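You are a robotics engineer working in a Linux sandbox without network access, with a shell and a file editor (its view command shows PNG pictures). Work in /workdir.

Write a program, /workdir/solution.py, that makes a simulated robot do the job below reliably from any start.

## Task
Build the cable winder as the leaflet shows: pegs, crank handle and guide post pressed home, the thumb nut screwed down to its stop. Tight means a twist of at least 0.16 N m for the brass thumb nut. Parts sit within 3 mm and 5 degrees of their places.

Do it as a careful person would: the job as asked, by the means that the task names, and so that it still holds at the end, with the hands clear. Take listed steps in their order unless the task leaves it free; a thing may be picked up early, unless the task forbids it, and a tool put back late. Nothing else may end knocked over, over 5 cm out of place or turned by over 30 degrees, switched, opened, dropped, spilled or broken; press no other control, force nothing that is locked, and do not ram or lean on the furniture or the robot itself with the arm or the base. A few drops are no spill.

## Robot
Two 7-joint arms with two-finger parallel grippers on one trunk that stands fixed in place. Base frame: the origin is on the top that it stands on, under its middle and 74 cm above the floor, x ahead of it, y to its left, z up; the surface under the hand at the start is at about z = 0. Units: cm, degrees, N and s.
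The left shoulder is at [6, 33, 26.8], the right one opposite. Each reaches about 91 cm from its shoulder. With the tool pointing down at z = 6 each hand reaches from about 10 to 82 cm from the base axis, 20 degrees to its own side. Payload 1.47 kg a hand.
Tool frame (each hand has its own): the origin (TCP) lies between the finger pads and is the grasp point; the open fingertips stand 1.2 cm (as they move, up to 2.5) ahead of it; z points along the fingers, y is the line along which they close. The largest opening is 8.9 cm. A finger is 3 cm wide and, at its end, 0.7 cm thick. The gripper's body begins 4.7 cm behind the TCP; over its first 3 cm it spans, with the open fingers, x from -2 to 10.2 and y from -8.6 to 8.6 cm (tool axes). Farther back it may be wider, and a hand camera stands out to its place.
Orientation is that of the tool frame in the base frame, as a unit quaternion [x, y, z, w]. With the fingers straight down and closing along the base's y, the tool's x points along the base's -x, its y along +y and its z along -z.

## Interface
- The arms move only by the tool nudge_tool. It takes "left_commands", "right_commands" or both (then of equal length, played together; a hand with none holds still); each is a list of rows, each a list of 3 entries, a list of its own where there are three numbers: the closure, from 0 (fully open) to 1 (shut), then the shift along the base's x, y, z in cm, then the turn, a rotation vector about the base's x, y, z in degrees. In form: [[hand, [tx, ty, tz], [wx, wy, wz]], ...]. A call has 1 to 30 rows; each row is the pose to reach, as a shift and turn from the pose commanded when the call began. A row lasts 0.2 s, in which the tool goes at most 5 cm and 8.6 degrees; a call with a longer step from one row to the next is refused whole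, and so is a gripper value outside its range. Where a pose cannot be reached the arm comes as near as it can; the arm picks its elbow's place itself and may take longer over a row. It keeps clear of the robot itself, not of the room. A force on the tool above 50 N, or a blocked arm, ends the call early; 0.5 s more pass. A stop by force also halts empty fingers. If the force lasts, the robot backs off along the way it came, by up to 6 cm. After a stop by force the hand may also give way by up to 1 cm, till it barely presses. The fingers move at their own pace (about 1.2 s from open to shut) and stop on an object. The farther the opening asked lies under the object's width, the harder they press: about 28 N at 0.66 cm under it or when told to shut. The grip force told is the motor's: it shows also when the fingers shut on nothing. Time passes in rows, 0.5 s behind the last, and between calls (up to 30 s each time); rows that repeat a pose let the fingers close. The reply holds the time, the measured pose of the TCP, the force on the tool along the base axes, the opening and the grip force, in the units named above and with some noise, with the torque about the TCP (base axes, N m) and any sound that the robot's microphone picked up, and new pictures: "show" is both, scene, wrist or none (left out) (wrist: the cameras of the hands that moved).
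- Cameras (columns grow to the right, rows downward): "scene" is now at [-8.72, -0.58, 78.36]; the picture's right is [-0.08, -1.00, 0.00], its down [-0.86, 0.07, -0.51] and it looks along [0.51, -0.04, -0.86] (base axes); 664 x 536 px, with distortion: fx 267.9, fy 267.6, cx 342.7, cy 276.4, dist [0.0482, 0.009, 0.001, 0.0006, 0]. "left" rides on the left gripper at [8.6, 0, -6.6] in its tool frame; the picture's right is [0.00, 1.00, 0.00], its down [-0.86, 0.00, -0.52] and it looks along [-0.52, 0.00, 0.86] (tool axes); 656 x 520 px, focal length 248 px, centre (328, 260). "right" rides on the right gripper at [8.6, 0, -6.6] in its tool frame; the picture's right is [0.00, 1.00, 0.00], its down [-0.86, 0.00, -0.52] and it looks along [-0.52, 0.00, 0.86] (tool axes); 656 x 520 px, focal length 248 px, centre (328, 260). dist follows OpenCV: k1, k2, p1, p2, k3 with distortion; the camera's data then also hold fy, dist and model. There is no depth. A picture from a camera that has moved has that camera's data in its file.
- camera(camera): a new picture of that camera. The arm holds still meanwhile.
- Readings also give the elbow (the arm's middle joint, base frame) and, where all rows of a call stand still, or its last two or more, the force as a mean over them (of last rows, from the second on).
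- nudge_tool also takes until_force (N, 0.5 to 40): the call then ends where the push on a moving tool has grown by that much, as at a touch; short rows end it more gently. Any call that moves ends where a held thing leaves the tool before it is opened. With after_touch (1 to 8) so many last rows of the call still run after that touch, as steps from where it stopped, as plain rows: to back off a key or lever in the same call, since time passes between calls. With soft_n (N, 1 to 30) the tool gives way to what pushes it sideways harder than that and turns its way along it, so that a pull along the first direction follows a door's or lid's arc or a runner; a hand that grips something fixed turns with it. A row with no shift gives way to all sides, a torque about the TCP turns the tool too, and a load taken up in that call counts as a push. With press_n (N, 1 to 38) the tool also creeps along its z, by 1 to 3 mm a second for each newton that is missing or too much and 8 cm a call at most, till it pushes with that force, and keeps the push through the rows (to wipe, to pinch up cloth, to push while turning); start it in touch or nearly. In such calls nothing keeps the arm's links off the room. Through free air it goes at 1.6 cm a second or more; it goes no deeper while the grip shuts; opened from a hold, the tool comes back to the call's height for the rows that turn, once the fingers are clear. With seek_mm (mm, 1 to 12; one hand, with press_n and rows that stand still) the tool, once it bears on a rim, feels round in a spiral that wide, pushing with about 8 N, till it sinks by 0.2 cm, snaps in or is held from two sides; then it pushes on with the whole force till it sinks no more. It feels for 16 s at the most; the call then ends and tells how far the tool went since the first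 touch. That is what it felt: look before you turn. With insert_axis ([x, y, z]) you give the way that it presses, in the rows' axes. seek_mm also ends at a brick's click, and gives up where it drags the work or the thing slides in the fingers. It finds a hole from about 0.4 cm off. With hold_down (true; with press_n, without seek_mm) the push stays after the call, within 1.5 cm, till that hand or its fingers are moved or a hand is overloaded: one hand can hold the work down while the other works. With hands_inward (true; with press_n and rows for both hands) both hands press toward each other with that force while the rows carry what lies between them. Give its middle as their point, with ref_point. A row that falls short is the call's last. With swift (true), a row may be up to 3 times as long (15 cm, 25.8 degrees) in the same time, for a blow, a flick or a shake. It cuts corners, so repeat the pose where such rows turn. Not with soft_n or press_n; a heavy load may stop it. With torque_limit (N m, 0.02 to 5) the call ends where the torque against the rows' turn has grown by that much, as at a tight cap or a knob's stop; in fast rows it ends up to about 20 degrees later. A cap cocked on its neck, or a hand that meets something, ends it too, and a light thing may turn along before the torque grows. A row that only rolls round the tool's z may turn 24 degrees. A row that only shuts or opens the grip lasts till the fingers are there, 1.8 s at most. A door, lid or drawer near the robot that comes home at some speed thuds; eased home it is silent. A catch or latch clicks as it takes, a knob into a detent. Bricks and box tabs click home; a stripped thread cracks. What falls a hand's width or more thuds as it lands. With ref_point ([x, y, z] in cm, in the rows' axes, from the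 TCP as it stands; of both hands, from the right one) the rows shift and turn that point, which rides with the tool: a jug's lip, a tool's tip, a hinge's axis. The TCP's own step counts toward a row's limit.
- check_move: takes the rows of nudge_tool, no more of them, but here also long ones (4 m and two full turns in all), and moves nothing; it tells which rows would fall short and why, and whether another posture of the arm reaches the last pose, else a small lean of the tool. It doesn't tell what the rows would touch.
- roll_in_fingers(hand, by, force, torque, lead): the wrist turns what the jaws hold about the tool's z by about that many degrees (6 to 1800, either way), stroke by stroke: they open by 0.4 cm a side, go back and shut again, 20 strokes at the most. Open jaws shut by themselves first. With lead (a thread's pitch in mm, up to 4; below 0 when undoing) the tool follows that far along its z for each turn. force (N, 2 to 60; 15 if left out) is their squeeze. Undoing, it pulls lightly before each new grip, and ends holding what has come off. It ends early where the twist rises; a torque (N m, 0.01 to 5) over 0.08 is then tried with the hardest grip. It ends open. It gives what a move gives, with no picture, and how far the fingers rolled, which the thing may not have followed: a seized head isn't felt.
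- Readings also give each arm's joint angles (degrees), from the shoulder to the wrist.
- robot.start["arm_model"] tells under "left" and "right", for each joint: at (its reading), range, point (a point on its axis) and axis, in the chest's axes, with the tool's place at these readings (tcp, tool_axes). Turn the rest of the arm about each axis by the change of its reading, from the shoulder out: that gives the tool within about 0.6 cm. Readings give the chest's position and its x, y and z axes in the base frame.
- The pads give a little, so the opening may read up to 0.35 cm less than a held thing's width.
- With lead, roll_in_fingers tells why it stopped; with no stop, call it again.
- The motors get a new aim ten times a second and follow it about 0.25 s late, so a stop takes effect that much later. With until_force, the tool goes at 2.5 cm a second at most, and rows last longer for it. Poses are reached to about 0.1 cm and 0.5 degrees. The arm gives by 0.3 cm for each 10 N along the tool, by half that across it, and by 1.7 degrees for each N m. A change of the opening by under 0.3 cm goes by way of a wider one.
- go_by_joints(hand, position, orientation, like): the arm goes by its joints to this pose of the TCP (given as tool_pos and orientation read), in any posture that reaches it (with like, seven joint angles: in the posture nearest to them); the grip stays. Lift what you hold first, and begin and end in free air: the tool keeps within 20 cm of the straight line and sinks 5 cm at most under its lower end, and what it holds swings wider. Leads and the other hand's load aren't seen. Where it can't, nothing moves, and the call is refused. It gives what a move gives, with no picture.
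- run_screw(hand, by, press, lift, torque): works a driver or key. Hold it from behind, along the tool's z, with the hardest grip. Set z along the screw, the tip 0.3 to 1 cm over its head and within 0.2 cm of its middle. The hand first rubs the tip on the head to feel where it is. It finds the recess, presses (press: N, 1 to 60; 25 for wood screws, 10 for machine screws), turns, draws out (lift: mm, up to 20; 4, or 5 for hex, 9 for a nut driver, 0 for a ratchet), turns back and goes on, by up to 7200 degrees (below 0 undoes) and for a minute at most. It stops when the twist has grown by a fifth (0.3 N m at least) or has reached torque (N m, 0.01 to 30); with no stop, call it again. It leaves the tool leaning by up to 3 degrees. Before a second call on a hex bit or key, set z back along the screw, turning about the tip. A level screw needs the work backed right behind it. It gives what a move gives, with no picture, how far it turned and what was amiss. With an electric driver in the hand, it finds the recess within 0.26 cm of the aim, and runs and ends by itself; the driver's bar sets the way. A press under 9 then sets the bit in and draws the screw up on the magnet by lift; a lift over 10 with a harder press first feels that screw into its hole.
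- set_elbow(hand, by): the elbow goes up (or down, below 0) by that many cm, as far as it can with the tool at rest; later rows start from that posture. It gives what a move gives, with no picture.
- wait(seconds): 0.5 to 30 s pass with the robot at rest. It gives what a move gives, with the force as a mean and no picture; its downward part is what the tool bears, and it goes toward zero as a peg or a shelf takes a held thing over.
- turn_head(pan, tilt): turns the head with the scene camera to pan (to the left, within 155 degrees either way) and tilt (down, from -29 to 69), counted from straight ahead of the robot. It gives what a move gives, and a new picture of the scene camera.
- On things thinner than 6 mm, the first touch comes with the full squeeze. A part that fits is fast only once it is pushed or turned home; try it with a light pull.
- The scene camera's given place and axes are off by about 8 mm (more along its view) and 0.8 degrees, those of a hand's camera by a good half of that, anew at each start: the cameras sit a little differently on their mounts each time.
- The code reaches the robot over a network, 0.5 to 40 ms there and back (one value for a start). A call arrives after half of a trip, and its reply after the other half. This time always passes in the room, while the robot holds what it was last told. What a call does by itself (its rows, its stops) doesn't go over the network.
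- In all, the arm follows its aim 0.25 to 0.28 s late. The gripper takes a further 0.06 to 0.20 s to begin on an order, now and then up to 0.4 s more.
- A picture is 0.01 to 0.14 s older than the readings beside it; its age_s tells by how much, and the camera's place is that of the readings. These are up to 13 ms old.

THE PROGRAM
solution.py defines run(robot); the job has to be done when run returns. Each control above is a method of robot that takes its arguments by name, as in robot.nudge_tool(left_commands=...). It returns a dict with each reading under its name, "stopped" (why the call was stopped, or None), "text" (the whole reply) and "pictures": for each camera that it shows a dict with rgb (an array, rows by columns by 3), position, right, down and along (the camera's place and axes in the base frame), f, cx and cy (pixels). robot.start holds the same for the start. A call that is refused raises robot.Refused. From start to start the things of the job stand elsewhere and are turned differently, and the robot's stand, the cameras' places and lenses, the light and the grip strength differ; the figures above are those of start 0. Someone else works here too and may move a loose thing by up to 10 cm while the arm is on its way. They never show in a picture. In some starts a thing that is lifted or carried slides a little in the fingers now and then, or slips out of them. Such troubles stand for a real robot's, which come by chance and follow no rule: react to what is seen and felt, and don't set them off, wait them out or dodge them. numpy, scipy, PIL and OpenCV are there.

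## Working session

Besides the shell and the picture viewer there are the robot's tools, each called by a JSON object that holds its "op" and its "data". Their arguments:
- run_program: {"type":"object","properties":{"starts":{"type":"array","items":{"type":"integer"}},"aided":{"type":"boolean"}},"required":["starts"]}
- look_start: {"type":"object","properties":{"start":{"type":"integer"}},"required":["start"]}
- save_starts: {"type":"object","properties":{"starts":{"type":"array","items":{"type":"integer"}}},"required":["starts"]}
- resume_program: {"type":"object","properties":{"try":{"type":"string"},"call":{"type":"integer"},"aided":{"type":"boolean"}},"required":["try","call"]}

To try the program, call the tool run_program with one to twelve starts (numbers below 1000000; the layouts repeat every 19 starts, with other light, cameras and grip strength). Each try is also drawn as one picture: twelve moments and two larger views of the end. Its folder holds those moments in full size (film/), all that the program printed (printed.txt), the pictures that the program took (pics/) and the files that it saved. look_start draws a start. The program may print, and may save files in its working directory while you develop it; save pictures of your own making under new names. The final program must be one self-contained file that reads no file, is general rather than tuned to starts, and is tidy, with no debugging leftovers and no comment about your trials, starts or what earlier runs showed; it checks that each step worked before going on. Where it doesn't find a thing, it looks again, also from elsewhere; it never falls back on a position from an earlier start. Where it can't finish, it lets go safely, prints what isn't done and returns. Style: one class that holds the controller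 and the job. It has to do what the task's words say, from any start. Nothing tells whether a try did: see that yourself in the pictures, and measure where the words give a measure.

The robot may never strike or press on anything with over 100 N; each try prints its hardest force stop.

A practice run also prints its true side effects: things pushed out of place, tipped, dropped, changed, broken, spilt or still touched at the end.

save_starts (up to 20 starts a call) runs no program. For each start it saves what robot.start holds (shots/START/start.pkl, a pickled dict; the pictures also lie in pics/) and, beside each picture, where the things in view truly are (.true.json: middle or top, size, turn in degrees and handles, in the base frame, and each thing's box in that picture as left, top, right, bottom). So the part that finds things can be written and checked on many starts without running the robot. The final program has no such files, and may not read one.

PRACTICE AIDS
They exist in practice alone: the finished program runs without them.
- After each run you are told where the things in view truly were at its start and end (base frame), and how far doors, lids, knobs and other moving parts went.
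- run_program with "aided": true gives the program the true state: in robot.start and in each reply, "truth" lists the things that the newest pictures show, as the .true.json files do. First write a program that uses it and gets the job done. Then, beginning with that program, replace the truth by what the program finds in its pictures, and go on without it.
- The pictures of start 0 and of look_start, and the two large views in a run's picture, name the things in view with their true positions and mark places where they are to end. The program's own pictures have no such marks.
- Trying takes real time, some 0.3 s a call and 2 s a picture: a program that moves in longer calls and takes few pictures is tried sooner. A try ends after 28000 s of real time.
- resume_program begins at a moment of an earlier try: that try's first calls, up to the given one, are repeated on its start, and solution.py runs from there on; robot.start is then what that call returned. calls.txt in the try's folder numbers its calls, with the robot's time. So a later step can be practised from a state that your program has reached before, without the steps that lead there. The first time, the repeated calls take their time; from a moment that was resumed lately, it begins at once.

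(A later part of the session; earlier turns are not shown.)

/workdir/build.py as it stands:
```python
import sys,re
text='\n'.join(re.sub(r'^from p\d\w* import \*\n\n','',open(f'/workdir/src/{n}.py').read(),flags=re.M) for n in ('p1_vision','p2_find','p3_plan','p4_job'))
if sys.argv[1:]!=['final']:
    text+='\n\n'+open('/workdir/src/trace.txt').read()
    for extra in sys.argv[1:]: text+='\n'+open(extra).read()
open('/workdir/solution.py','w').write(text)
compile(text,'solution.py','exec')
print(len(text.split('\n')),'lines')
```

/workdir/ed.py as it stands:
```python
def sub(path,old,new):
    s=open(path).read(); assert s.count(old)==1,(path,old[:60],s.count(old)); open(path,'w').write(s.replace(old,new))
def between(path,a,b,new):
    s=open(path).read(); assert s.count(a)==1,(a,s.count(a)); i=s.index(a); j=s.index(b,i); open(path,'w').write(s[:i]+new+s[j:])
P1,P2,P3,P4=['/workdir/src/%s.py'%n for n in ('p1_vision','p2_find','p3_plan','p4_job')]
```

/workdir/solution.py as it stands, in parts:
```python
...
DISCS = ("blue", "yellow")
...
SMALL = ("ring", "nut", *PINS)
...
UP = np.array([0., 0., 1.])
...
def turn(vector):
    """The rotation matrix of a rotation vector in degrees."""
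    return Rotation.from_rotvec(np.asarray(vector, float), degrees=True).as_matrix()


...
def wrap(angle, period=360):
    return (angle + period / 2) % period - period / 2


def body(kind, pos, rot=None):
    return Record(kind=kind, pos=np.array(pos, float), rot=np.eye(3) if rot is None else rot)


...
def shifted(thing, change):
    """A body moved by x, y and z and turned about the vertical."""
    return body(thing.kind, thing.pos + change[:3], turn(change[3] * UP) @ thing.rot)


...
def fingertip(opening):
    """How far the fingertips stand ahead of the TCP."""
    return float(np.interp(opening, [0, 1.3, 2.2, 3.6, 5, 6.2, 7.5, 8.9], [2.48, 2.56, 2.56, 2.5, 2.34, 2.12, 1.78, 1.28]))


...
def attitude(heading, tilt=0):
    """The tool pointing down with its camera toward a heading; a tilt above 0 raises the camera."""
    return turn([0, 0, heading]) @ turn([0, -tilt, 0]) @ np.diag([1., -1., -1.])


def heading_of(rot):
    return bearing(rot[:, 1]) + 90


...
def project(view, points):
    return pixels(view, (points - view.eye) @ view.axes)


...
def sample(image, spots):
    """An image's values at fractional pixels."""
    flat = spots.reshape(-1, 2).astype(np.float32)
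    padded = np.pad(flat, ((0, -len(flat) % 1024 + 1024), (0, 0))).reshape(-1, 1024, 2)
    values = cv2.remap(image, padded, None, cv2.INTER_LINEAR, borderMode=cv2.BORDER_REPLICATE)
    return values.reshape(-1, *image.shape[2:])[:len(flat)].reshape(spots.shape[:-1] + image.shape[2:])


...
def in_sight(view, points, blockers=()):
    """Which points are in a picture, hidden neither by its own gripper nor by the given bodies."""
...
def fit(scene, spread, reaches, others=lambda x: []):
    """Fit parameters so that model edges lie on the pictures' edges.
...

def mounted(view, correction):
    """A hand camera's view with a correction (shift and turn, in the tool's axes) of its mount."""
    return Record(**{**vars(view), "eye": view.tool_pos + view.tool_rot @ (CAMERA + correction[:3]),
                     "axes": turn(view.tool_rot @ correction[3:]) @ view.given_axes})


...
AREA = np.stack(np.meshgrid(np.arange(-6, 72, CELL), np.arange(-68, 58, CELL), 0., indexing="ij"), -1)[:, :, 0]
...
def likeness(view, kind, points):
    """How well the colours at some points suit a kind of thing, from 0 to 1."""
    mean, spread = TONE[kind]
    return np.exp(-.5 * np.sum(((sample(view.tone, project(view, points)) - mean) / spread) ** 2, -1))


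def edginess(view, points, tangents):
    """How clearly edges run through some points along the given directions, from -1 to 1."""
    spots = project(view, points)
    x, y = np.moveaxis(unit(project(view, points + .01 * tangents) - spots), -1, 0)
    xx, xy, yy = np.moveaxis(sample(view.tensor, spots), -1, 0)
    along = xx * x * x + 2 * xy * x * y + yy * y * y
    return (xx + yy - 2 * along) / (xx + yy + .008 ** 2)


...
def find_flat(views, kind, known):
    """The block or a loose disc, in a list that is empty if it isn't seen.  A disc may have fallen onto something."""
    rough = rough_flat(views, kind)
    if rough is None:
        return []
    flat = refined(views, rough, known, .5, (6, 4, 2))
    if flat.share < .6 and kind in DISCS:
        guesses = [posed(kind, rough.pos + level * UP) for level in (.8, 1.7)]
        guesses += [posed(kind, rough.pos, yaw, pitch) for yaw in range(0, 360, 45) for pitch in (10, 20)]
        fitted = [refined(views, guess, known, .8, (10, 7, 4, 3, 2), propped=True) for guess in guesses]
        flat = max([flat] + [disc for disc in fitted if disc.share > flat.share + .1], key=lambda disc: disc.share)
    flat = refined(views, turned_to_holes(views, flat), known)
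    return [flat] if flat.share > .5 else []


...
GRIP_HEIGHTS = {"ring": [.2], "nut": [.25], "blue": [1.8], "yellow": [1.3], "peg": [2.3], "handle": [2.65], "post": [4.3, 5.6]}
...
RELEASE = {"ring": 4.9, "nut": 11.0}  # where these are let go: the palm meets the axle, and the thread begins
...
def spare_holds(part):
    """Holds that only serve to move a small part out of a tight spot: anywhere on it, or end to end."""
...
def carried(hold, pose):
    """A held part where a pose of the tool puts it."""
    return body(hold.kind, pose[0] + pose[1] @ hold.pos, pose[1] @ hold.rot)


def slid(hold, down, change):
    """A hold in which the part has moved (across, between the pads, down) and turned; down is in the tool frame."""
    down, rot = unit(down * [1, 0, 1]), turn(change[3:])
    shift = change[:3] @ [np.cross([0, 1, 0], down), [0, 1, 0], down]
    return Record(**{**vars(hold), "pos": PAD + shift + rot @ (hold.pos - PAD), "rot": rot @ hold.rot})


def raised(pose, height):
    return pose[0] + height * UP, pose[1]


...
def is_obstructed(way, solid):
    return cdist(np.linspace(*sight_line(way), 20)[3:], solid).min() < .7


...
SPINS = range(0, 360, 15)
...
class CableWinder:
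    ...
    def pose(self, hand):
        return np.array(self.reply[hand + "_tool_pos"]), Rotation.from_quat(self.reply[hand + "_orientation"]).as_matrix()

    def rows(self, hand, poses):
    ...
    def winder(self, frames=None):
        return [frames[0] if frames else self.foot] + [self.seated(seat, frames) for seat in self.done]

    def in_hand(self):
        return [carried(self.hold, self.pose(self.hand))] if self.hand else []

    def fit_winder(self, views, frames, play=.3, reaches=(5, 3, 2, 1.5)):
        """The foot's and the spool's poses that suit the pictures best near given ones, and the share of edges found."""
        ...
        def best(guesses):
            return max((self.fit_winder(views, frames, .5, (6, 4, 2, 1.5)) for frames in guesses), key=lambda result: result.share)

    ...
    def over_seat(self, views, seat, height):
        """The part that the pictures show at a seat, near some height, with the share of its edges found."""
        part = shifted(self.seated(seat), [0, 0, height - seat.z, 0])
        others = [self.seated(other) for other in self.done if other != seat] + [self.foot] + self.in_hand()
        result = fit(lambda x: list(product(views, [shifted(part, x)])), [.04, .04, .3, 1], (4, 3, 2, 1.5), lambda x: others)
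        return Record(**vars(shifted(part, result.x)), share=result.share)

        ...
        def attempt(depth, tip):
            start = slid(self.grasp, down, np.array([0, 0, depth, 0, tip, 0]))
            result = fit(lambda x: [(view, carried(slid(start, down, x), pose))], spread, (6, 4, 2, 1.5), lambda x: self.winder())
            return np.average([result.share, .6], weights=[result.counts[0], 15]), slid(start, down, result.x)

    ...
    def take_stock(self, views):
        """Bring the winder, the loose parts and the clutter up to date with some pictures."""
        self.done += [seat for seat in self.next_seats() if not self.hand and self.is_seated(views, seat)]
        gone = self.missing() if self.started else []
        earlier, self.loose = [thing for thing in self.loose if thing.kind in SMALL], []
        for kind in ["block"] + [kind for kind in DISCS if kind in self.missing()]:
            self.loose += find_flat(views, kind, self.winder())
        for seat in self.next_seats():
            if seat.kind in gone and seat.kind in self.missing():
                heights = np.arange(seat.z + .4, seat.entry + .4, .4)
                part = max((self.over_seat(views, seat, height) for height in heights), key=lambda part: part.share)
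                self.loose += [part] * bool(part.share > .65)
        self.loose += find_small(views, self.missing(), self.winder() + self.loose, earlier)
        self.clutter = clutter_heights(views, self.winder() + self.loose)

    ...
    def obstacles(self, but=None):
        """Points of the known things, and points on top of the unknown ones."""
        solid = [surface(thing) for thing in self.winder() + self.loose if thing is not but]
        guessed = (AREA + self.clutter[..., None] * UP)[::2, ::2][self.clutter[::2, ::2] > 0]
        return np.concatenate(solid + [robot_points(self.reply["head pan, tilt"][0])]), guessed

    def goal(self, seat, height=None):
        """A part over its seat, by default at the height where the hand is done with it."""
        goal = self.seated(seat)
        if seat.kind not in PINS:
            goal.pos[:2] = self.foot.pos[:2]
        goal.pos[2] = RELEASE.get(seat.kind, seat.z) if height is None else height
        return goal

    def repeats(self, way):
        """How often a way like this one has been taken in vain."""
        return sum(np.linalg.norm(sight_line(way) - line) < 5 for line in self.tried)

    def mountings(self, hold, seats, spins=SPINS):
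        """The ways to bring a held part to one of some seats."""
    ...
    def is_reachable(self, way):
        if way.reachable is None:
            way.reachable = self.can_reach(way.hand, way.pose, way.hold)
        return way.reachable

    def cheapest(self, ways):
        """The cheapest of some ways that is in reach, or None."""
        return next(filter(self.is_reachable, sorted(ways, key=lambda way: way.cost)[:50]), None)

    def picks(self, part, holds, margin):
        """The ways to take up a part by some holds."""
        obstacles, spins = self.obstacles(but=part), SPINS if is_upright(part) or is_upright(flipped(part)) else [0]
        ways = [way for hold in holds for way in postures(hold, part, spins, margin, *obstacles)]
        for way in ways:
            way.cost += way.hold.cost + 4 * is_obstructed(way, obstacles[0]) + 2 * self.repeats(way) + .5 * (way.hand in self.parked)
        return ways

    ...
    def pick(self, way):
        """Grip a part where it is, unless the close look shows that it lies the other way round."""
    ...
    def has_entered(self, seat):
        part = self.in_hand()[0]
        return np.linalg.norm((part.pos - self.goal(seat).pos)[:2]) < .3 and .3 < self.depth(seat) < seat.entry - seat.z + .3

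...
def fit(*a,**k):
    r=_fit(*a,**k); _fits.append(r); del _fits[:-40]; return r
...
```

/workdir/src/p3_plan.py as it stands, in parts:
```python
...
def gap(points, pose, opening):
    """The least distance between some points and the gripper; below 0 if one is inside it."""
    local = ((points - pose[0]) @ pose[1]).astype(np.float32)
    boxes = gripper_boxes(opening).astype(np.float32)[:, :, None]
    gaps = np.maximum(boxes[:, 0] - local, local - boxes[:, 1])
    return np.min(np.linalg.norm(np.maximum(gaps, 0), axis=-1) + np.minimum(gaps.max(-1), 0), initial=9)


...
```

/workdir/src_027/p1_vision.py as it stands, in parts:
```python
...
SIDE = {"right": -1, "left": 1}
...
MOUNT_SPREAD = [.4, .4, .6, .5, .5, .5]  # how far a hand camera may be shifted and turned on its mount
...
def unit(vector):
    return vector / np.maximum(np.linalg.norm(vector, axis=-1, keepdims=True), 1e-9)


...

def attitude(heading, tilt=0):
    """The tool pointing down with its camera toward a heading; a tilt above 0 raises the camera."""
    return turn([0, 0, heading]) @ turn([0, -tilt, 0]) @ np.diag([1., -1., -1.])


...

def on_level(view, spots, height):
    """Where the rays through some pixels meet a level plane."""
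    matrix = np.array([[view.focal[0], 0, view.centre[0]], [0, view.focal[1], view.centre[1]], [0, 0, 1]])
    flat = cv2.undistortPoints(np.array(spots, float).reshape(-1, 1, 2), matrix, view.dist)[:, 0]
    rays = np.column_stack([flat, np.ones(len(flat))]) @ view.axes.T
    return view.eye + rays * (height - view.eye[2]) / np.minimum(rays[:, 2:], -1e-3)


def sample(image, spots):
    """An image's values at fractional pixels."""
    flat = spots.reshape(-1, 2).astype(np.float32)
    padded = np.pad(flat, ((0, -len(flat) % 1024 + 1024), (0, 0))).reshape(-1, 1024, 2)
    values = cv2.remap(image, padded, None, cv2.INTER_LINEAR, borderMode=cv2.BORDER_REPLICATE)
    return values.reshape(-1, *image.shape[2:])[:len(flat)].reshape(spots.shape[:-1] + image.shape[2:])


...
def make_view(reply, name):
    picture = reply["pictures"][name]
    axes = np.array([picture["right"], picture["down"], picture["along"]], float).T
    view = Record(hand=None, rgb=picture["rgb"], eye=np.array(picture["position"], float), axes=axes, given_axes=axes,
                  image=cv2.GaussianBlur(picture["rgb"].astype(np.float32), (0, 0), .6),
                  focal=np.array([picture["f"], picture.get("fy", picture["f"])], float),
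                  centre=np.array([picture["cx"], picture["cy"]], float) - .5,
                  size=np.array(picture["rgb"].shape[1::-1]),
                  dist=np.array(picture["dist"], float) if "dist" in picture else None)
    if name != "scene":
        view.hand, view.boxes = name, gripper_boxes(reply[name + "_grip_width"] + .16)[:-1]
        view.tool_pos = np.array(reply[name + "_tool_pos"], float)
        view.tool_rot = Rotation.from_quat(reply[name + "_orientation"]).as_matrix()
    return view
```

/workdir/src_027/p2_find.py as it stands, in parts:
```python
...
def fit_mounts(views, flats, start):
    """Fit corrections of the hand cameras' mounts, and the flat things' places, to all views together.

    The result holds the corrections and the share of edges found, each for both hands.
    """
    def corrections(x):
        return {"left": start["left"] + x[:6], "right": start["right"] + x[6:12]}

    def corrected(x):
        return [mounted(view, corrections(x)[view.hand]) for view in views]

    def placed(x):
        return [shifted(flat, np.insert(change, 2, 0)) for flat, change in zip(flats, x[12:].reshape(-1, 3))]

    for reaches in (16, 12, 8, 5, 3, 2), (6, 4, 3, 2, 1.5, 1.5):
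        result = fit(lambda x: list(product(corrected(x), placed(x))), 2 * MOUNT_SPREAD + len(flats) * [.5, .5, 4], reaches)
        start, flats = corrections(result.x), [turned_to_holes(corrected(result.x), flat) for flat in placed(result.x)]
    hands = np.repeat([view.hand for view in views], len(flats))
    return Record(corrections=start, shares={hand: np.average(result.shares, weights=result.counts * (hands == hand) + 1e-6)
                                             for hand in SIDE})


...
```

{"op": "resume_program", "data": {"try": "027_start64", "call": 523, "aided": true}}

```text
start 64: the program ran to its end; ended at 1524 s after 198 calls; force stops 0; side effects: none; picture: runs/029_start64/film.png
truly, at the start (base frame, cm): winder foot middle [29.8, 2.1, 5.8], turned -89.0 degrees; orange bearing ring middle [38.8, 1.1, 0.6], turned 131.0 degrees; blue disc middle [18.8, 19.1, 1.6], turned -73.0 degrees; yellow disc middle [34.6, 20.0, 1.3], turned -33.0 degrees; winding peg middle [38.7, -13.1, 2.7], turned 131.0 degrees; winding peg middle [2.3, -11.3, 2.7], turned 179.0 degrees; winding peg middle [34.6, -25.8, 2.7], turned -31.0 degrees; winding peg middle [38.0, -5.5, 2.7], turned -174.0 degrees; brass thumb nut middle [43.7, -7.6, 0.7], turned -72.0 degrees; red crank handle middle [13.5, -2.1, 2.7], turned 173.0 degrees; black guide post middle [9.1, -9.9, 3.6], turned 161.0 degrees; cable winder leaflet middle [57.7, -9.6, 13.3], turned -89.0 degrees; peg block middle [26.5, -19.5, 0.9], turned -90.0 degrees
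truly, at the end (base frame, cm): winder foot middle [29.7, 2.1, 5.8], turned -89.0 degrees; blue disc middle [29.7, 4.5, 4.6], turned -90.0 degrees; yellow disc middle [29.7, 4.5, 8.9], turned -89.0 degrees; winding peg middle [29.7, 1.5, 5.9], turned -144.0 degrees; winding peg middle [26.7, 4.5, 5.9], turned -58.0 degrees; winding peg middle [32.7, 4.6, 5.9], turned -33.0 degrees; brass thumb nut middle [29.7, 4.5, 10.9], turned -80.0 degrees; red crank handle middle [27.3, 2.1, 10.4], turned -160.0 degrees; black guide post middle [29.9, -4.0, 4.2], turned -138.0 degrees; silver battery charger middle [34.8, 56.0, 3.4], turned 90.0 degrees; green blanking plug middle [34.8, 47.0, 2.4], turned 90.0 degrees; purple cell middle [38.9, 46.5, 3.5], turned -90.0 degrees; plug block middle [37.8, 61.0, 1.8], turned -90.0 degrees; purple cell middle [42.7, 46.5, 3.5], turned 90.0 degrees; charging bar leaflet middle [57.8, 59.0, 13.3], turned -90.0 degrees; black fuse cap middle [36.5, 33.5, 1.3], turned 90.0 degrees
ss_n=13  snap
   192 t1513 nudge l 3 [29.89, -3.98, 7.65] F [-0.2, 0.5, 0.4] w 2.78 0.2 e55  
   193 t1515 nudge l 7 [29.71, -4.01, 16.85] F [0.3, 0.0, 0.0] w 2.78 0.1 e56  
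   194 t1515 nudge l 1 [29.71, -4.0, 16.82] F [0.6, -0.2, -0.3] w 2.78 0.0 e56 show=wrist  
  * is_seated ('post', True, array([ 0.01, -0.01, -0.12, -0.  ])) ['0.75/79']
The post is mounted.
  * complete [29.69  4.58] -88.5 spool -89.2 ['0.75/79']
FINISH 
RECOVER 
   195 t1517 nudge l 3 [29.71, -4.0, 16.82] F [0.9, 0.9, 0.1] w 2.78 0.2 e56  
   196 t1518 nudge l 1 [29.81, -3.97, 17.56] F [-0.2, -0.3, 0.5] w 2.78 0.1 e56  
   197 t1522 nudge l 20 [35.03, 46.38, 27.43] F [-1.1, 0.3, -0.6] w 2.78 0.0 e55  
   198 t1524 nudge l 6 [29.98, 56.03, 30.13] F [-0.6, -0.6, 0.7] w 2.78 0.0 e55  
The cable winder is built.
cpu 42
```

```bash
cd /workdir && grep -v "^   [0-9]* t[0-9]* nudge" runs/029_start64/printed.txt | cut -c1-220 | head -50; sed -n '/^PICK right handle at .31.96/,/^Trouble/p' runs/028_start60/printed.txt | cut -c1-200
```

```text
RECOVER 
SURVEY 
   15 check right right hand would fall short: row 3, 4, 5, 6 (row 3: joint 6, 7 at its end (1 is at the shoulder); short by 7.1
  * is_seated ('peg', True, array([-0.02, -0.06,  0.11, -0.  ])) ['0.87/488']
  * is_seated ('peg', False, array([-0.  , -0.01,  0.52, -0.  ])) ['0.21/427']
  * is_seated ('peg', True, array([-0.03,  0.01,  0.13, -0.  ])) ['0.82/513']
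  * is_seated ('peg', True, array([0.06, 0.02, 0.09, 0.  ])) ['0.76/493']
  * take_stock missing []; block[ 26.48 -19.48  -0.  ] yellow[34.62 19.99  0.  ] nut[43.64 -7.6  -0.  ] post[ 8.97 -9.92  0.  ] handle[13.44 -2.11 -0.  ] peg[35.33 -4.5   0.7 ] ['0.52/221']
PICK left peg at [35.33 -4.5   0.7 ] tilt 0 swing 50 cost 5.8
  * track_part [35.45 -4.52  0.7 ] ['0.80'] ['0.80/94']
  * track_part [35.47 -4.5   0.7 ] ['0.80', '0.68'] ['0.68/92']
  * track_hold peg [-1.28  2.62  1.81] [-0.01 -1.   -0.  ] first 0.61 best 0.61 TRUE [-1.25  0.02  1.81] tilt 90/90 err [-0.04 -0.04 -0.  ] ['0.34/92']
SET_DOWN 
  * track_hold peg [-1.32  2.6   1.85] [ 0.01 -1.   -0.  ] first 0.78 best 0.78 TRUE [-1.28 -0.01  1.77] tilt 90/90 err [-0.02 -0.03  0.08] ['0.78/97']
PICK left peg at [41.18  4.95  0.7 ] tilt 55 swing -40 cost 3.7
  * track_part [41.17  4.97  0.7 ] ['0.85'] ['0.85/103']
  * track_part [41.14  4.95  0.7 ] ['0.70', '0.62'] ['0.62/110']
  * track_hold peg [0.89 0.01 5.02] [-0.57  0.   -0.82] first 0.67 best 0.67 TRUE [-0.63  0.    2.85] tilt 90/90 err [0.   0.01 0.01] ['0.67/101']
MOUNT left peg at [32.72  4.43  3.2 ] tilt -35 swing 44 cost 1.3
  * track_hold peg [0.91 0.02 4.99] [-0.58  0.   -0.81] first 0.58 best 0.58 TRUE [-0.63  0.01  2.89] tilt 0/0 err [ 0.01  0.02 -0.05] ['0.39/101']
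  * track_winder [29.66  4.49] -89.4 spool [ 0.08 -0.02] -90.7 ['0.68/597']
  * track_hold peg [0.89 0.   5.04] [-0.57  0.01 -0.82] first 0.55 best 0.55 TRUE [-0.62  0.    2.92] tilt 0/1 err [ 0.    0.02 -0.04] ['0.35/86']
  * track_winder [29.76  4.51] -90.9 spool [ 0.02 -0.03] -91.3 ['0.58/386']
  * is_seated ('peg', True, array([-0.  ,  0.  ,  0.06, -0.  ])) ['0.74/84']
The peg is mounted.
  * complete [29.63  4.48] -89.2 spool -93.1 ['0.74/84']
PICK left yellow at [34.62 19.99  0.  ] tilt -18 swing 36 cost 1.2
  * track_part [34.62 19.97  0.  ] ['0.84'] ['0.84/295']
  * track_part [34.57 19.98  0.  ] ['0.70'] ['0.70/283']
  * track_hold yellow [ 0.98 -0.03  4.06] [-0.3   0.   -0.95] first 0.78 best 0.78 TRUE [ 0.58 -0.03  2.83] tilt 0/0 err [0.02 0.01 0.06] ['0.78/243']
MOUNT left yellow at [29.63  4.48  7.6 ] tilt -18 swing 3 cost 0.2
  * track_hold yellow [ 0.99 -0.02  4.04] [-0.31  0.01 -0.95] first 0.71 best 0.71 TRUE [ 0.64 -0.03  2.88] tilt 0/0 err [-0.03  0.03 -0.01] ['0.71/244']
  * track_winder [29.64  4.5 ] -88.9 spool [ 0.01 -0.02] -93.8 ['0.73/531']
  * track_hold yellow [ 0.99 -0.03  4.05] [-0.31  0.01 -0.95] first 0.71 best 0.71 TRUE [ 0.72 -0.01  2.88] tilt 0/0 err [-0.1  -0.01  0.  ] ['0.71/244']
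  * track_winder [29.66  4.51] -88.8 spool [ 0.02 -0.02] -94.4 ['0.66/465']
  * is_seated ('yellow', True, array([ 0.01, -0.01,  0.04,  0.13])) ['0.85/286']
The yellow is mounted.
  * complete [29.67  4.52] -89.0 spool -93.7 ['0.85/286']
PICK left nut at [43.64 -7.6  -0.  ] tilt 0 swing -103 cost 0.0
  * track_part [43.66 -7.59 -0.  ] ['0.94'] ['0.94/85']
  * track_part [43.64 -7.65 -0.  ] ['0.79', '0.44'] ['0.44/101']
  * track_hold nut [ 0.   -0.01  2.78] [-0. -0. -1.] first 0.81 best 0.81 TRUE [ 0.04 -0.01  2.08] tilt 0/0 err [-0.04  0.   -0.  ] ['0.81/85']
MOUNT left nut at [29.67  4.52 11.  ] tilt -0 swing -103 cost 0.0
  * track_hold nut [ 0.01 -0.01  2.84] [-0.01 -0.   -1.  ] first 0.66 best 0.67 TRUE [-0.03 -0.01  2.07] tilt 0/1 err [ 0.03 -0.    0.07] ['0.31/80']
  * track_winder [29.69  4.5 ] -88.6 spool [-0.02 -0.01] -93.4 ['0.76/460']
  * track_hold nut [ 0.01 -0.01  2.82] [-0.01 -0.   -1.  ] first 0.77 best 0.77 TRUE [-0.05  0.01  2.04] tilt 1/0 err [ 0.05 -0.02  0.08] ['0.77/85']
  * track_winder [29.69  4.51] -88.6 spool [-0.   -0.01] -93.0 ['0.69/429']
TIGHTEN 
   128 t1319 roll_ l 0 [29.7, 4.48, 13.47] F [-0.1, -0.1, -0.9] w 4.39 0.1 e57 by=1080 force=15 torque=0.22 lead=1.25  
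   129 t1381 roll_ l 0 [29.67, 4.51, 13.14] F [-0.1, -0.5, -0.4] w 4.39 0.0 e57 by=1080 force=15 torque=0.22 lead=1.25  
PICK right handle at [31.96  3.77  0.79] tilt 55 swing 58 cost 10.7
   34 t1279 nudge r 20 [35.72, -20.59, 21.28] F [-0.3, -0.6, -0.9] w 2.18 0.0 e48  
   35 t1282 nudge r 10 [33.79, -1.85, 17.75] F [0.1, 0.5, -0.4] w 2.18 0.0 e48  
   36 t1282 nudge r 1 [33.79, -1.86, 17.78] F [0.0, 0.2, 0.1] w 2.18 0.0 e48 show=wrist  
  * track_part [31.94  3.7   0.79] ['0.65'] ['0.65/83']
   37 t1288 nudge r 9 [33.67, -1.93, 5.42] F [0.5, 0.0, 0.3] w 2.18 0.1 e42 until_force=6  
   38 t1289 nudge r 1 [33.67, -1.94, 5.44] F [-0.5, 0.5, 0.4] w 2.18 0.0 e42 show=wrist  
  * track_part [31.82  3.78  0.79] ['0.58', '0.38'] ['0.38/92']
   39 t1289 nudge r 1 [33.79, -1.82, 4.92] F [1.1, -0.3, -1.1] w 2.18 0.0 e42 until_force=6  
   40 t1290 nudge r 1 [33.69, -1.8, 3.52] F [0.1, 0.0, -0.3] w 2.18 0.1 e41 until_force=6  
   41 t1292 nudge r 1 [33.72, -1.79, 3.17] F [0.2, 0.5, 0.2] w 2.18 0.2 e41 until_force=6 stopped in row 1 (right hand): the force on the tool changed by as muc 
Trouble: the right hand touched something on its way down.
```

```bash
cd /workdir && python3 build.py final && awk 'length>124{print FILENAME":"FNR": "length": "$0}' src/p[1-4]*.py; python3 -m pyflakes solution.py 2>&1 | head; grep -n -i "start [0-9]\|trial\|debug\|truth\|open(" solution.py
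```

```text
1593 lines
src/p2_find.py:86: 131:     scores = sum(edginess(view, points, tangents) * in_sight(view, points) / np.sum((thing.pos - view.eye) ** 2) for view in views)
src/p2_find.py:161: 129:     plain = from_above(views, lambda view: (likeness(view, "table", AREA) > .05) * (sample(view.busy, project(view, AREA)) < .4))
src/p2_find.py:218: 127:     promise = cells * from_above(views, lambda view: likeness(view, kind, middles) * sample(view.busy, project(view, middles)))
src/p2_find.py:266: 128:     """The wanted small parts, at their earlier places or anywhere else.  A weak match counts only if no better one turns up."""
src/p3_plan.py:7: 127: GRIP_HEIGHTS = {"ring": [.2], "nut": [.25], "blue": [1.8], "yellow": [1.3], "peg": [2.3], "handle": [2.65], "post": [4.3, 5.6]}
src/p3_plan.py:29: 133:     return Record(**vars(body(part.kind, corner + (part.pos - spot) @ tool, tool.T @ part.rot)), width=width, cost=cost, spare=spare)
src/p3_plan.py:137: 131:     rings = [circle(x, y, z, radius, int(8 * radius))[0] for x, y, radius, low, high in columns for z in np.arange(low, high + .1)]
src/p3_plan.py:179: 136:             ways += [Record(hand=hand, hold=hold, place=place, spin=spin, pose=pose, opening=opening, cost=cost + extra, reachable=None)
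src/p4_job.py:96: 128:         return "every row is in reach" in self.robot.check_move(**self.rows(hand, [*poses, raised(poses[-1], 1), pose]))["text"]
src/p4_job.py:163: 131:             return max((self.fit_winder(views, frames, .5, (6, 4, 2, 1.5)) for frames in guesses), key=lambda result: result.share)
src/p4_job.py:171: 134:             result = max(result, best([(foot, shifted(foot, [0, 0, 0, angle])) for angle in angles]), key=lambda result: result.share)
src/p4_job.py:179: 125:         result = fit(lambda x: list(product(views, [shifted(part, x)])), [.04, .04, .3, 1], (4, 3, 2, 1.5), lambda x: others)
src/p4_job.py:190: 130:             result = fit(lambda x: [(view, carried(slid(start, down, x), pose))], spread, (6, 4, 2, 1.5), lambda x: self.winder())
src/p4_job.py:199: 132:                 better, hold = max((attempt(*start) for start in product((-.5, 0, .5, 1, 1.5), tips)), key=lambda result: result[0])
src/p4_job.py:354: 133:             way.cost += way.hold.cost + 4 * is_obstructed(way, obstacles[0]) + 2 * self.repeats(way) + .5 * (way.hand in self.parked)
src/p4_job.py:358: 128:         """The best way to take up a part for some seats by a usual hold, best of all one that needs no second grip; or None."""
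src/p4_job.py:371: 133:             if cost < np.inf and False not in (pick.reachable, put.reachable) and self.is_reachable(pick) and self.is_reachable(put):
src/p4_job.py:381: 129:             way = self.cheapest([way for part in parts if part.kind in SMALL for way in self.picks(part, spare_holds(part), .6)])
src/p4_job.py:389: 129:         ways = [way for way in self.mountings(self.hold, seats, SPINS[::6] if kind in DISCS else SPINS) if way.hand == self.hand]
src/p4_job.py:526: 125:         return np.linalg.norm((part.pos - self.goal(seat).pos)[:2]) < .3 and .3 < self.depth(seat) < seat.entry - seat.z + .3
src/p4_job.py:534: 132:         self.reply = self.robot.nudge_tool(**self.rows(self.hand, [self.pose(self.hand)] * rows), insert_axis=[0, 0, -1], **options)
src/p4_job.py:565: 133:         centred = np.append(self.foot.pos[:2], RELEASE["nut"] + GRIP_HEIGHTS["nut"][0] + fingertip(width)), attitude(heading_of(rot))
src/p4_job.py:601: 127:             self.spool = body("spool", self.foot.pos, turn((home + wrap(yaw - home, 90) if seat.kind == "blue" else yaw) * UP))
python3.13: No module named pyflakes
```

```bash
cd /workdir && cat > e1.py <<'EOF'
from ed import *
sub(P2,'''    scores = sum(edginess(view, points, tangents) * in_sight(view, points) / np.sum((thing.pos - view.eye) ** 2) for view in views)
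''','''    scores = sum(edginess(view, points, tangents) * in_sight(view, points) / np.sum((thing.pos - view.eye) ** 2)
                 for view in views)
''')
sub(P2,'''def edginess(view''','''def busyness(view, points):
    """How rich in edges a picture is round some points, from 0 to 1."""
    return sample(view.busy, project(view, points))


def edginess(view''')
sub(P2,"(sample(view.busy, project(view, AREA)) < .4)","(busyness(view, AREA) < .4)")
sub(P2,"likeness(view, kind, middles) * sample(view.busy, project(view, middles)))","likeness(view, kind, middles) * busyness(view, middles))")
sub(P2,'''"""The wanted small parts, at their earlier places or anywhere else.  A weak match counts only if no better one turns up."""''',
'''"""The wanted small parts, where they last were or anywhere else; a weak match counts if no better one turns up."""''')
sub(P3,'''GRIP_HEIGHTS = {"ring": [.2], "nut": [.25], "blue": [1.8], "yellow": [1.3], "peg": [2.3], "handle": [2.65], "post": [4.3, 5.6]}''',
'''GRIP_HEIGHTS = {"ring": [.2], "nut": [.25], "blue": [1.8], "yellow": [1.3],
                "peg": [2.3], "handle": [2.65], "post": [4.3, 5.6]}''')
sub(P3,'''    return Record(**vars(body(part.kind, corner + (part.pos - spot) @ tool, tool.T @ part.rot)), width=width, cost=cost, spare=spare)
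''','''    return Record(kind=part.kind, pos=corner + (part.pos - spot) @ tool, rot=tool.T @ part.rot,
                  width=width, cost=cost, spare=spare)
''')
sub(P3,'''[0] for x, y, radius, low, high in columns for z in np.arange(low, high + .1)]''','''[0]
             for x, y, radius, low, high in columns for z in np.arange(low, high + .1)]''')
sub(P3,'''opening=opening, cost=cost + extra, reachable=None)
                     for hand, extra''','''opening=opening,
                            cost=cost + extra, reachable=None) for hand, extra''')
sub(P4,'''        return "every row is in reach" in self.robot.check_move(**self.rows(hand, [*poses, raised(poses[-1], 1), pose]))["text"]
''','''        verdict = self.robot.check_move(**self.rows(hand, [*poses, raised(poses[-1], 1), pose]))
        return "every row is in reach" in verdict["text"]
''')
sub(P4,'''            return max((self.fit_winder(views, frames, .5, (6, 4, 2, 1.5)) for frames in guesses), key=lambda result: result.share)
''','''            return best_fit(self.fit_winder(views, frames, .5, (6, 4, 2, 1.5)) for frames in guesses)
''')
sub(P4,'''            result = max(result, best([(foot, shifted(foot, [0, 0, 0, angle])) for angle in angles]), key=lambda result: result.share)
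''','''            result = best_fit([result, best([(foot, shifted(foot, [0, 0, 0, angle])) for angle in angles])])
''')
sub(P4,'''                part = max((self.over_seat(views, seat, height) for height in heights), key=lambda part: part.share)
''','''                part = best_fit(self.over_seat(views, seat, height) for height in heights)
''')
sub(P2,'''        flat = max([flat] + [disc for disc in fitted if disc.share > flat.share + .1], key=lambda disc: disc.share)
''','''        flat = best_fit([flat] + [disc for disc in fitted if disc.share > flat.share + .1])
''')
sub(P1,'''def mounted(view''','''def best_fit(results):
    return max(results, key=lambda result: result.share)


def mounted(view''')
sub(P4,'''        result = fit(lambda x: list(product(views, [shifted(part, x)])), [.04, .04, .3, 1], (4, 3, 2, 1.5), lambda x: others)
''','''        result = fit(lambda x: list(product(views, [shifted(part, x)])), [.04, .04, .3, 1], (4, 3, 2, 1.5),
                     lambda x: others)
''')
sub(P4,'''            result = fit(lambda x: [(view, carried(slid(start, down, x), pose))], spread, (6, 4, 2, 1.5), lambda x: self.winder())
''','''            result = fit(lambda x: [(view, carried(slid(start, down, x), pose))], spread, (6, 4, 2, 1.5),
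                         lambda x: self.winder())
''')
sub(P4,'''                better, hold = max((attempt(*start) for start in product((-.5, 0, .5, 1, 1.5), tips)), key=lambda result: result[0])
''','''                attempts = [attempt(depth, tip) for depth, tip in product((-.5, 0, .5, 1, 1.5), tips)]
                better, hold = max(attempts, key=lambda result: result[0])
''')
sub(P4,'''            way.cost += way.hold.cost + 4 * is_obstructed(way, obstacles[0]) + 2 * self.repeats(way) + .5 * (way.hand in self.parked)
''','''            way.cost += way.hold.cost + 4 * is_obstructed(way, obstacles[0])
            way.cost += 2 * self.repeats(way) + .5 * (way.hand in self.parked)
''')
sub(P4,'''"""The best way to take up a part for some seats by a usual hold, best of all one that needs no second grip; or None."""''',
'''"""The best way to take up a part for some seats by a usual hold, if possible with no second grip; or None."""''')
sub(P4,'''            if cost < np.inf and False not in (pick.reachable, put.reachable) and self.is_reachable(pick) and self.is_reachable(put):
''','''            ruled_out = cost == np.inf or False in (pick.reachable, put.reachable)
            if not ruled_out and self.is_reachable(pick) and self.is_reachable(put):
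''')
sub(P4,'''            way = self.cheapest([way for part in parts if part.kind in SMALL for way in self.picks(part, spare_holds(part), .6)])
''','''            way = self.cheapest([way for part in parts if part.kind in SMALL
                                 for way in self.picks(part, spare_holds(part), .6)])
''')
sub(P4,'''        ways = [way for way in self.mountings(self.hold, seats, SPINS[::6] if kind in DISCS else SPINS) if way.hand == self.hand]
''','''        spins = SPINS[::6] if kind in DISCS else SPINS
        ways = [way for way in self.mountings(self.hold, seats, spins) if way.hand == self.hand]
''')
sub(P4,'''        part = self.in_hand()[0]
        return np.linalg.norm((part.pos - self.goal(seat).pos)[:2]) < .3 and .3''','''        aside = (self.in_hand()[0].pos - self.goal(seat).pos)[:2]
        return np.linalg.norm(aside) < .3 and .3''')
sub(P4,'''        self.reply = self.robot.nudge_tool(**self.rows(self.hand, [self.pose(self.hand)] * rows), insert_axis=[0, 0, -1], **options)
''','''        still = self.rows(self.hand, [self.pose(self.hand)] * rows)
        self.reply = self.robot.nudge_tool(**still, insert_axis=[0, 0, -1], **options)
''')
sub(P4,'''        centred = np.append(self.foot.pos[:2], RELEASE["nut"] + GRIP_HEIGHTS["nut"][0] + fingertip(width)), attitude(heading_of(rot))
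''','''        height = RELEASE["nut"] + GRIP_HEIGHTS["nut"][0] + fingertip(width)
        centred = np.append(self.foot.pos[:2], height), attitude(heading_of(rot))
''')
sub(P4,'''            self.spool = body("spool", self.foot.pos, turn((home + wrap(yaw - home, 90) if seat.kind == "blue" else yaw) * UP))
''','''            if seat.kind == "blue":
                yaw = home + wrap(yaw - home, 90)
            self.spool = body("spool", self.foot.pos, turn(yaw * UP))
''')
EOF
PYTHONPATH=/workdir python3 e1.py; python3 build.py final && awk 'length>120{print FILENAME":"FNR": "length": "$0}' src/p[1-4]*.py; cat > unused.py <<'EOF'
import ast,re,collections
src=open('/workdir/solution.py').read(); tree=ast.parse(src)
names=collections.Counter(re.findall(r'[A-Za-z_]\w*',src))
for n in ast.walk(tree):
    if isinstance(n,(ast.FunctionDef,ast.ClassDef)) and names[n.name]<2: print('unused',n.name)
    if isinstance(n,ast.Name) and isinstance(n.ctx,ast.Store) and names[n.id]<2: print('unused',n.id,n.lineno)
    if isinstance(n,ast.alias) and names[n.asname or n.name]<2: print('unused import',n.name)
import builtins,symtable
def walk(t,g):
    for s in t.get_symbols():
        if s.is_global() and s.is_referenced() and s.get_name() not in g and not hasattr(builtins,s.get_name()): print('undefined',s.get_name(),t.get_name())
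    for c in t.get_children(): walk(c,g)
top=symtable.symtable(src,'s','exec'); walk(top,{s.get_name() for s in top.get_symbols() if s.is_assigned() or s.is_imported() or s.is_namespace()})
EOF
python3 unused.py
```

```text
1618 lines
src/p1_vision.py:184: 123:         edges.append((points, np.tile(along, (len(points), 1)), np.tile(unit(np.cross(along, UP) + UP), (len(points), 1))))
src/p1_vision.py:202: 123:     return float(np.interp(opening, [0, 1.3, 2.2, 3.6, 5, 6.2, 7.5, 8.9], [2.48, 2.56, 2.56, 2.5, 2.34, 2.12, 1.78, 1.28]))
src/p2_find.py:111: 124:         result = fit(lambda x: list(product(corrected(x), placed(x))), 2 * MOUNT_SPREAD + len(flats) * [.5, .5, 4], reaches)
src/p2_find.py:114: 124:     return Record(corrections=start, shares={hand: np.average(result.shares, weights=result.counts * (hands == hand) + 1e-6)
src/p2_find.py:260: 124:     """Cells, level and pitch of a small part on the table, in the block's holes, on a flat thing or propped on its edge."""
src/p3_plan.py:181: 122:             cost = 6 * max(0, 1.2 - room) ** 2 + 40 * max(0, .1 - room) + 6 * max(0, 1 - gap(guessed, pose, opening)) ** 2
src/p4_job.py:40: 122:         return np.array(self.reply[hand + "_tool_pos"]), Rotation.from_quat(self.reply[hand + "_orientation"]).as_matrix()
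src/p4_job.py:71: 122:         """Come down toward a pose in stages, taking out part of the sideways error at each.  Returns False at a touch."""
src/p4_job.py:145: 121:         """The foot's and the spool's poses that suit the pictures best near given ones, and the share of edges found."""
src/p4_job.py:210: 122:         return self.reply[self.hand + "_grip_width"] > self.hold.width - .55 and self.reply[self.hand + "_grip_force"] > 5
unused on_level
unused __init__
```

```bash
cd /workdir && cat > e1.py <<'EOF'
from ed import *
s=open(P1).read(); a=s.index('def on_level'); b=s.index('def sample('); open(P1,'w').write(s[:a]+s[b:])
sub(P1,'''        edges.append((points, np.tile(along, (len(points), 1)), np.tile(unit(np.cross(along, UP) + UP), (len(points), 1))))
''','''        outward = unit(np.cross(along, UP) + UP)
        edges.append((points, np.tile(along, (len(points), 1)), np.tile(outward, (len(points), 1))))
''')
sub(P1,'''    return float(np.interp(opening, [0, 1.3, 2.2, 3.6, 5, 6.2, 7.5, 8.9], [2.48, 2.56, 2.56, 2.5, 2.34, 2.12, 1.78, 1.28]))
''','''    openings, leads = [0, 1.3, 2.2, 3.6, 5, 6.2, 7.5, 8.9], [2.48, 2.56, 2.56, 2.5, 2.34, 2.12, 1.78, 1.28]
    return float(np.interp(opening, openings, leads))
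''')
sub(P2,'''    for reaches in (16, 12, 8, 5, 3, 2), (6, 4, 3, 2, 1.5, 1.5):
        result = fit(lambda x: list(product(corrected(x), placed(x))), 2 * MOUNT_SPREAD + len(flats) * [.5, .5, 4], reaches)
''','''    spread = 2 * MOUNT_SPREAD + len(flats) * [.5, .5, 4]
    for reaches in (16, 12, 8, 5, 3, 2), (6, 4, 3, 2, 1.5, 1.5):
        result = fit(lambda x: list(product(corrected(x), placed(x))), spread, reaches)
''')
sub(P2,'''    return Record(corrections=start, shares={hand: np.average(result.shares, weights=result.counts * (hands == hand) + 1e-6)
                                             for hand in SIDE})
''','''    shares = {hand: np.average(result.shares, weights=result.counts * (hands == hand) + 1e-6) for hand in SIDE}
    return Record(corrections=start, shares=shares)
''')
sub(P2,'''"""Cells, level and pitch of a small part on the table, in the block's holes, on a flat thing or propped on its edge."""''','''"""Cells, level and pitch of a small part: on the table, in the block's holes, on a flat thing or on its edge."""''')
sub(P3,'''            cost = 6 * max(0, 1.2 - room) ** 2 + 40 * max(0, .1 - room) + 6 * max(0, 1 - gap(guessed, pose, opening)) ** 2
''','''            cost = 6 * max(0, 1.2 - room) ** 2 + 40 * max(0, .1 - room)
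            cost += 6 * max(0, 1 - gap(guessed, pose, opening)) ** 2
''')
sub(P4,'''        return np.array(self.reply[hand + "_tool_pos"]), Rotation.from_quat(self.reply[hand + "_orientation"]).as_matrix()
''','''        return tool_reading(self.reply, hand)
''')
sub(P1,'''        view.tool_pos = np.array(reply[name + "_tool_pos"], float)
        view.tool_rot = Rotation.from_quat(reply[name + "_orientation"]).as_matrix()
''','''        view.tool_pos, view.tool_rot = tool_reading(reply, name)
''')
sub(P1,'''def attitude(heading''','''def tool_reading(reply, hand):
    """A tool's position and rotation matrix, as a reply gives them."""
    return np.array(reply[hand + "_tool_pos"], float), Rotation.from_quat(reply[hand + "_orientation"]).as_matrix()


def attitude(heading''')
sub(P4,'''"""Come down toward a pose in stages, taking out part of the sideways error at each.  Returns False at a touch."""''','''"""Come down toward a pose in stages, taking out some sideways error at each.  Returns False at a touch."""''')
sub(P4,'''"""The foot's and the spool's poses that suit the pictures best near given ones, and the share of edges found."""''','''"""The foot's and the spool's poses that suit the pictures near given ones, and the share of edges found."""''')
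sub(P4,'''        return self.reply[self.hand + "_grip_width"] > self.hold.width - .55 and self.reply[self.hand + "_grip_force"] > 5
''','''        width, force = self.reply[self.hand + "_grip_width"], self.reply[self.hand + "_grip_force"]
        return width > self.hold.width - .55 and force > 5
''')
EOF
PYTHONPATH=/workdir python3 e1.py; python3 build.py final && awk 'length>120{print FILENAME":"FNR": "length": "$0}' src/p[1-4]*.py; python3 unused.py; OMP_NUM_THREADS=1 python3 t28.py 27 64:0 65:0
```

```text
1619 lines
unused __init__
== start 64 survey 0 done 0 foot [29.75  4.55  0.  ] -89.3
  truth []
  missing [] 8s ring[38.8  1.1  0.6] ax[-0. -0.  1.] 0.90
  pick right ring[38.8  1.1  0.6] ax[-0. -0.  1.] 0.90 tilt 0 swing -16 cost 0.0 spare False width 2.8 stand True 1.8s
== start 65 survey 0 done 0 foot [24.07  4.28  0.  ] -83.4
  truth []
  missing [] 10s ring[ 36.  -10.9   0.6] ax[-0. -0.  1.] 0.91
  pick left ring[ 36.  -10.9   0.6] ax[-0. -0.  1.] 0.91 tilt -18 swing -79 cost 1.2 spare False width 2.8 stand True 2.6s
```

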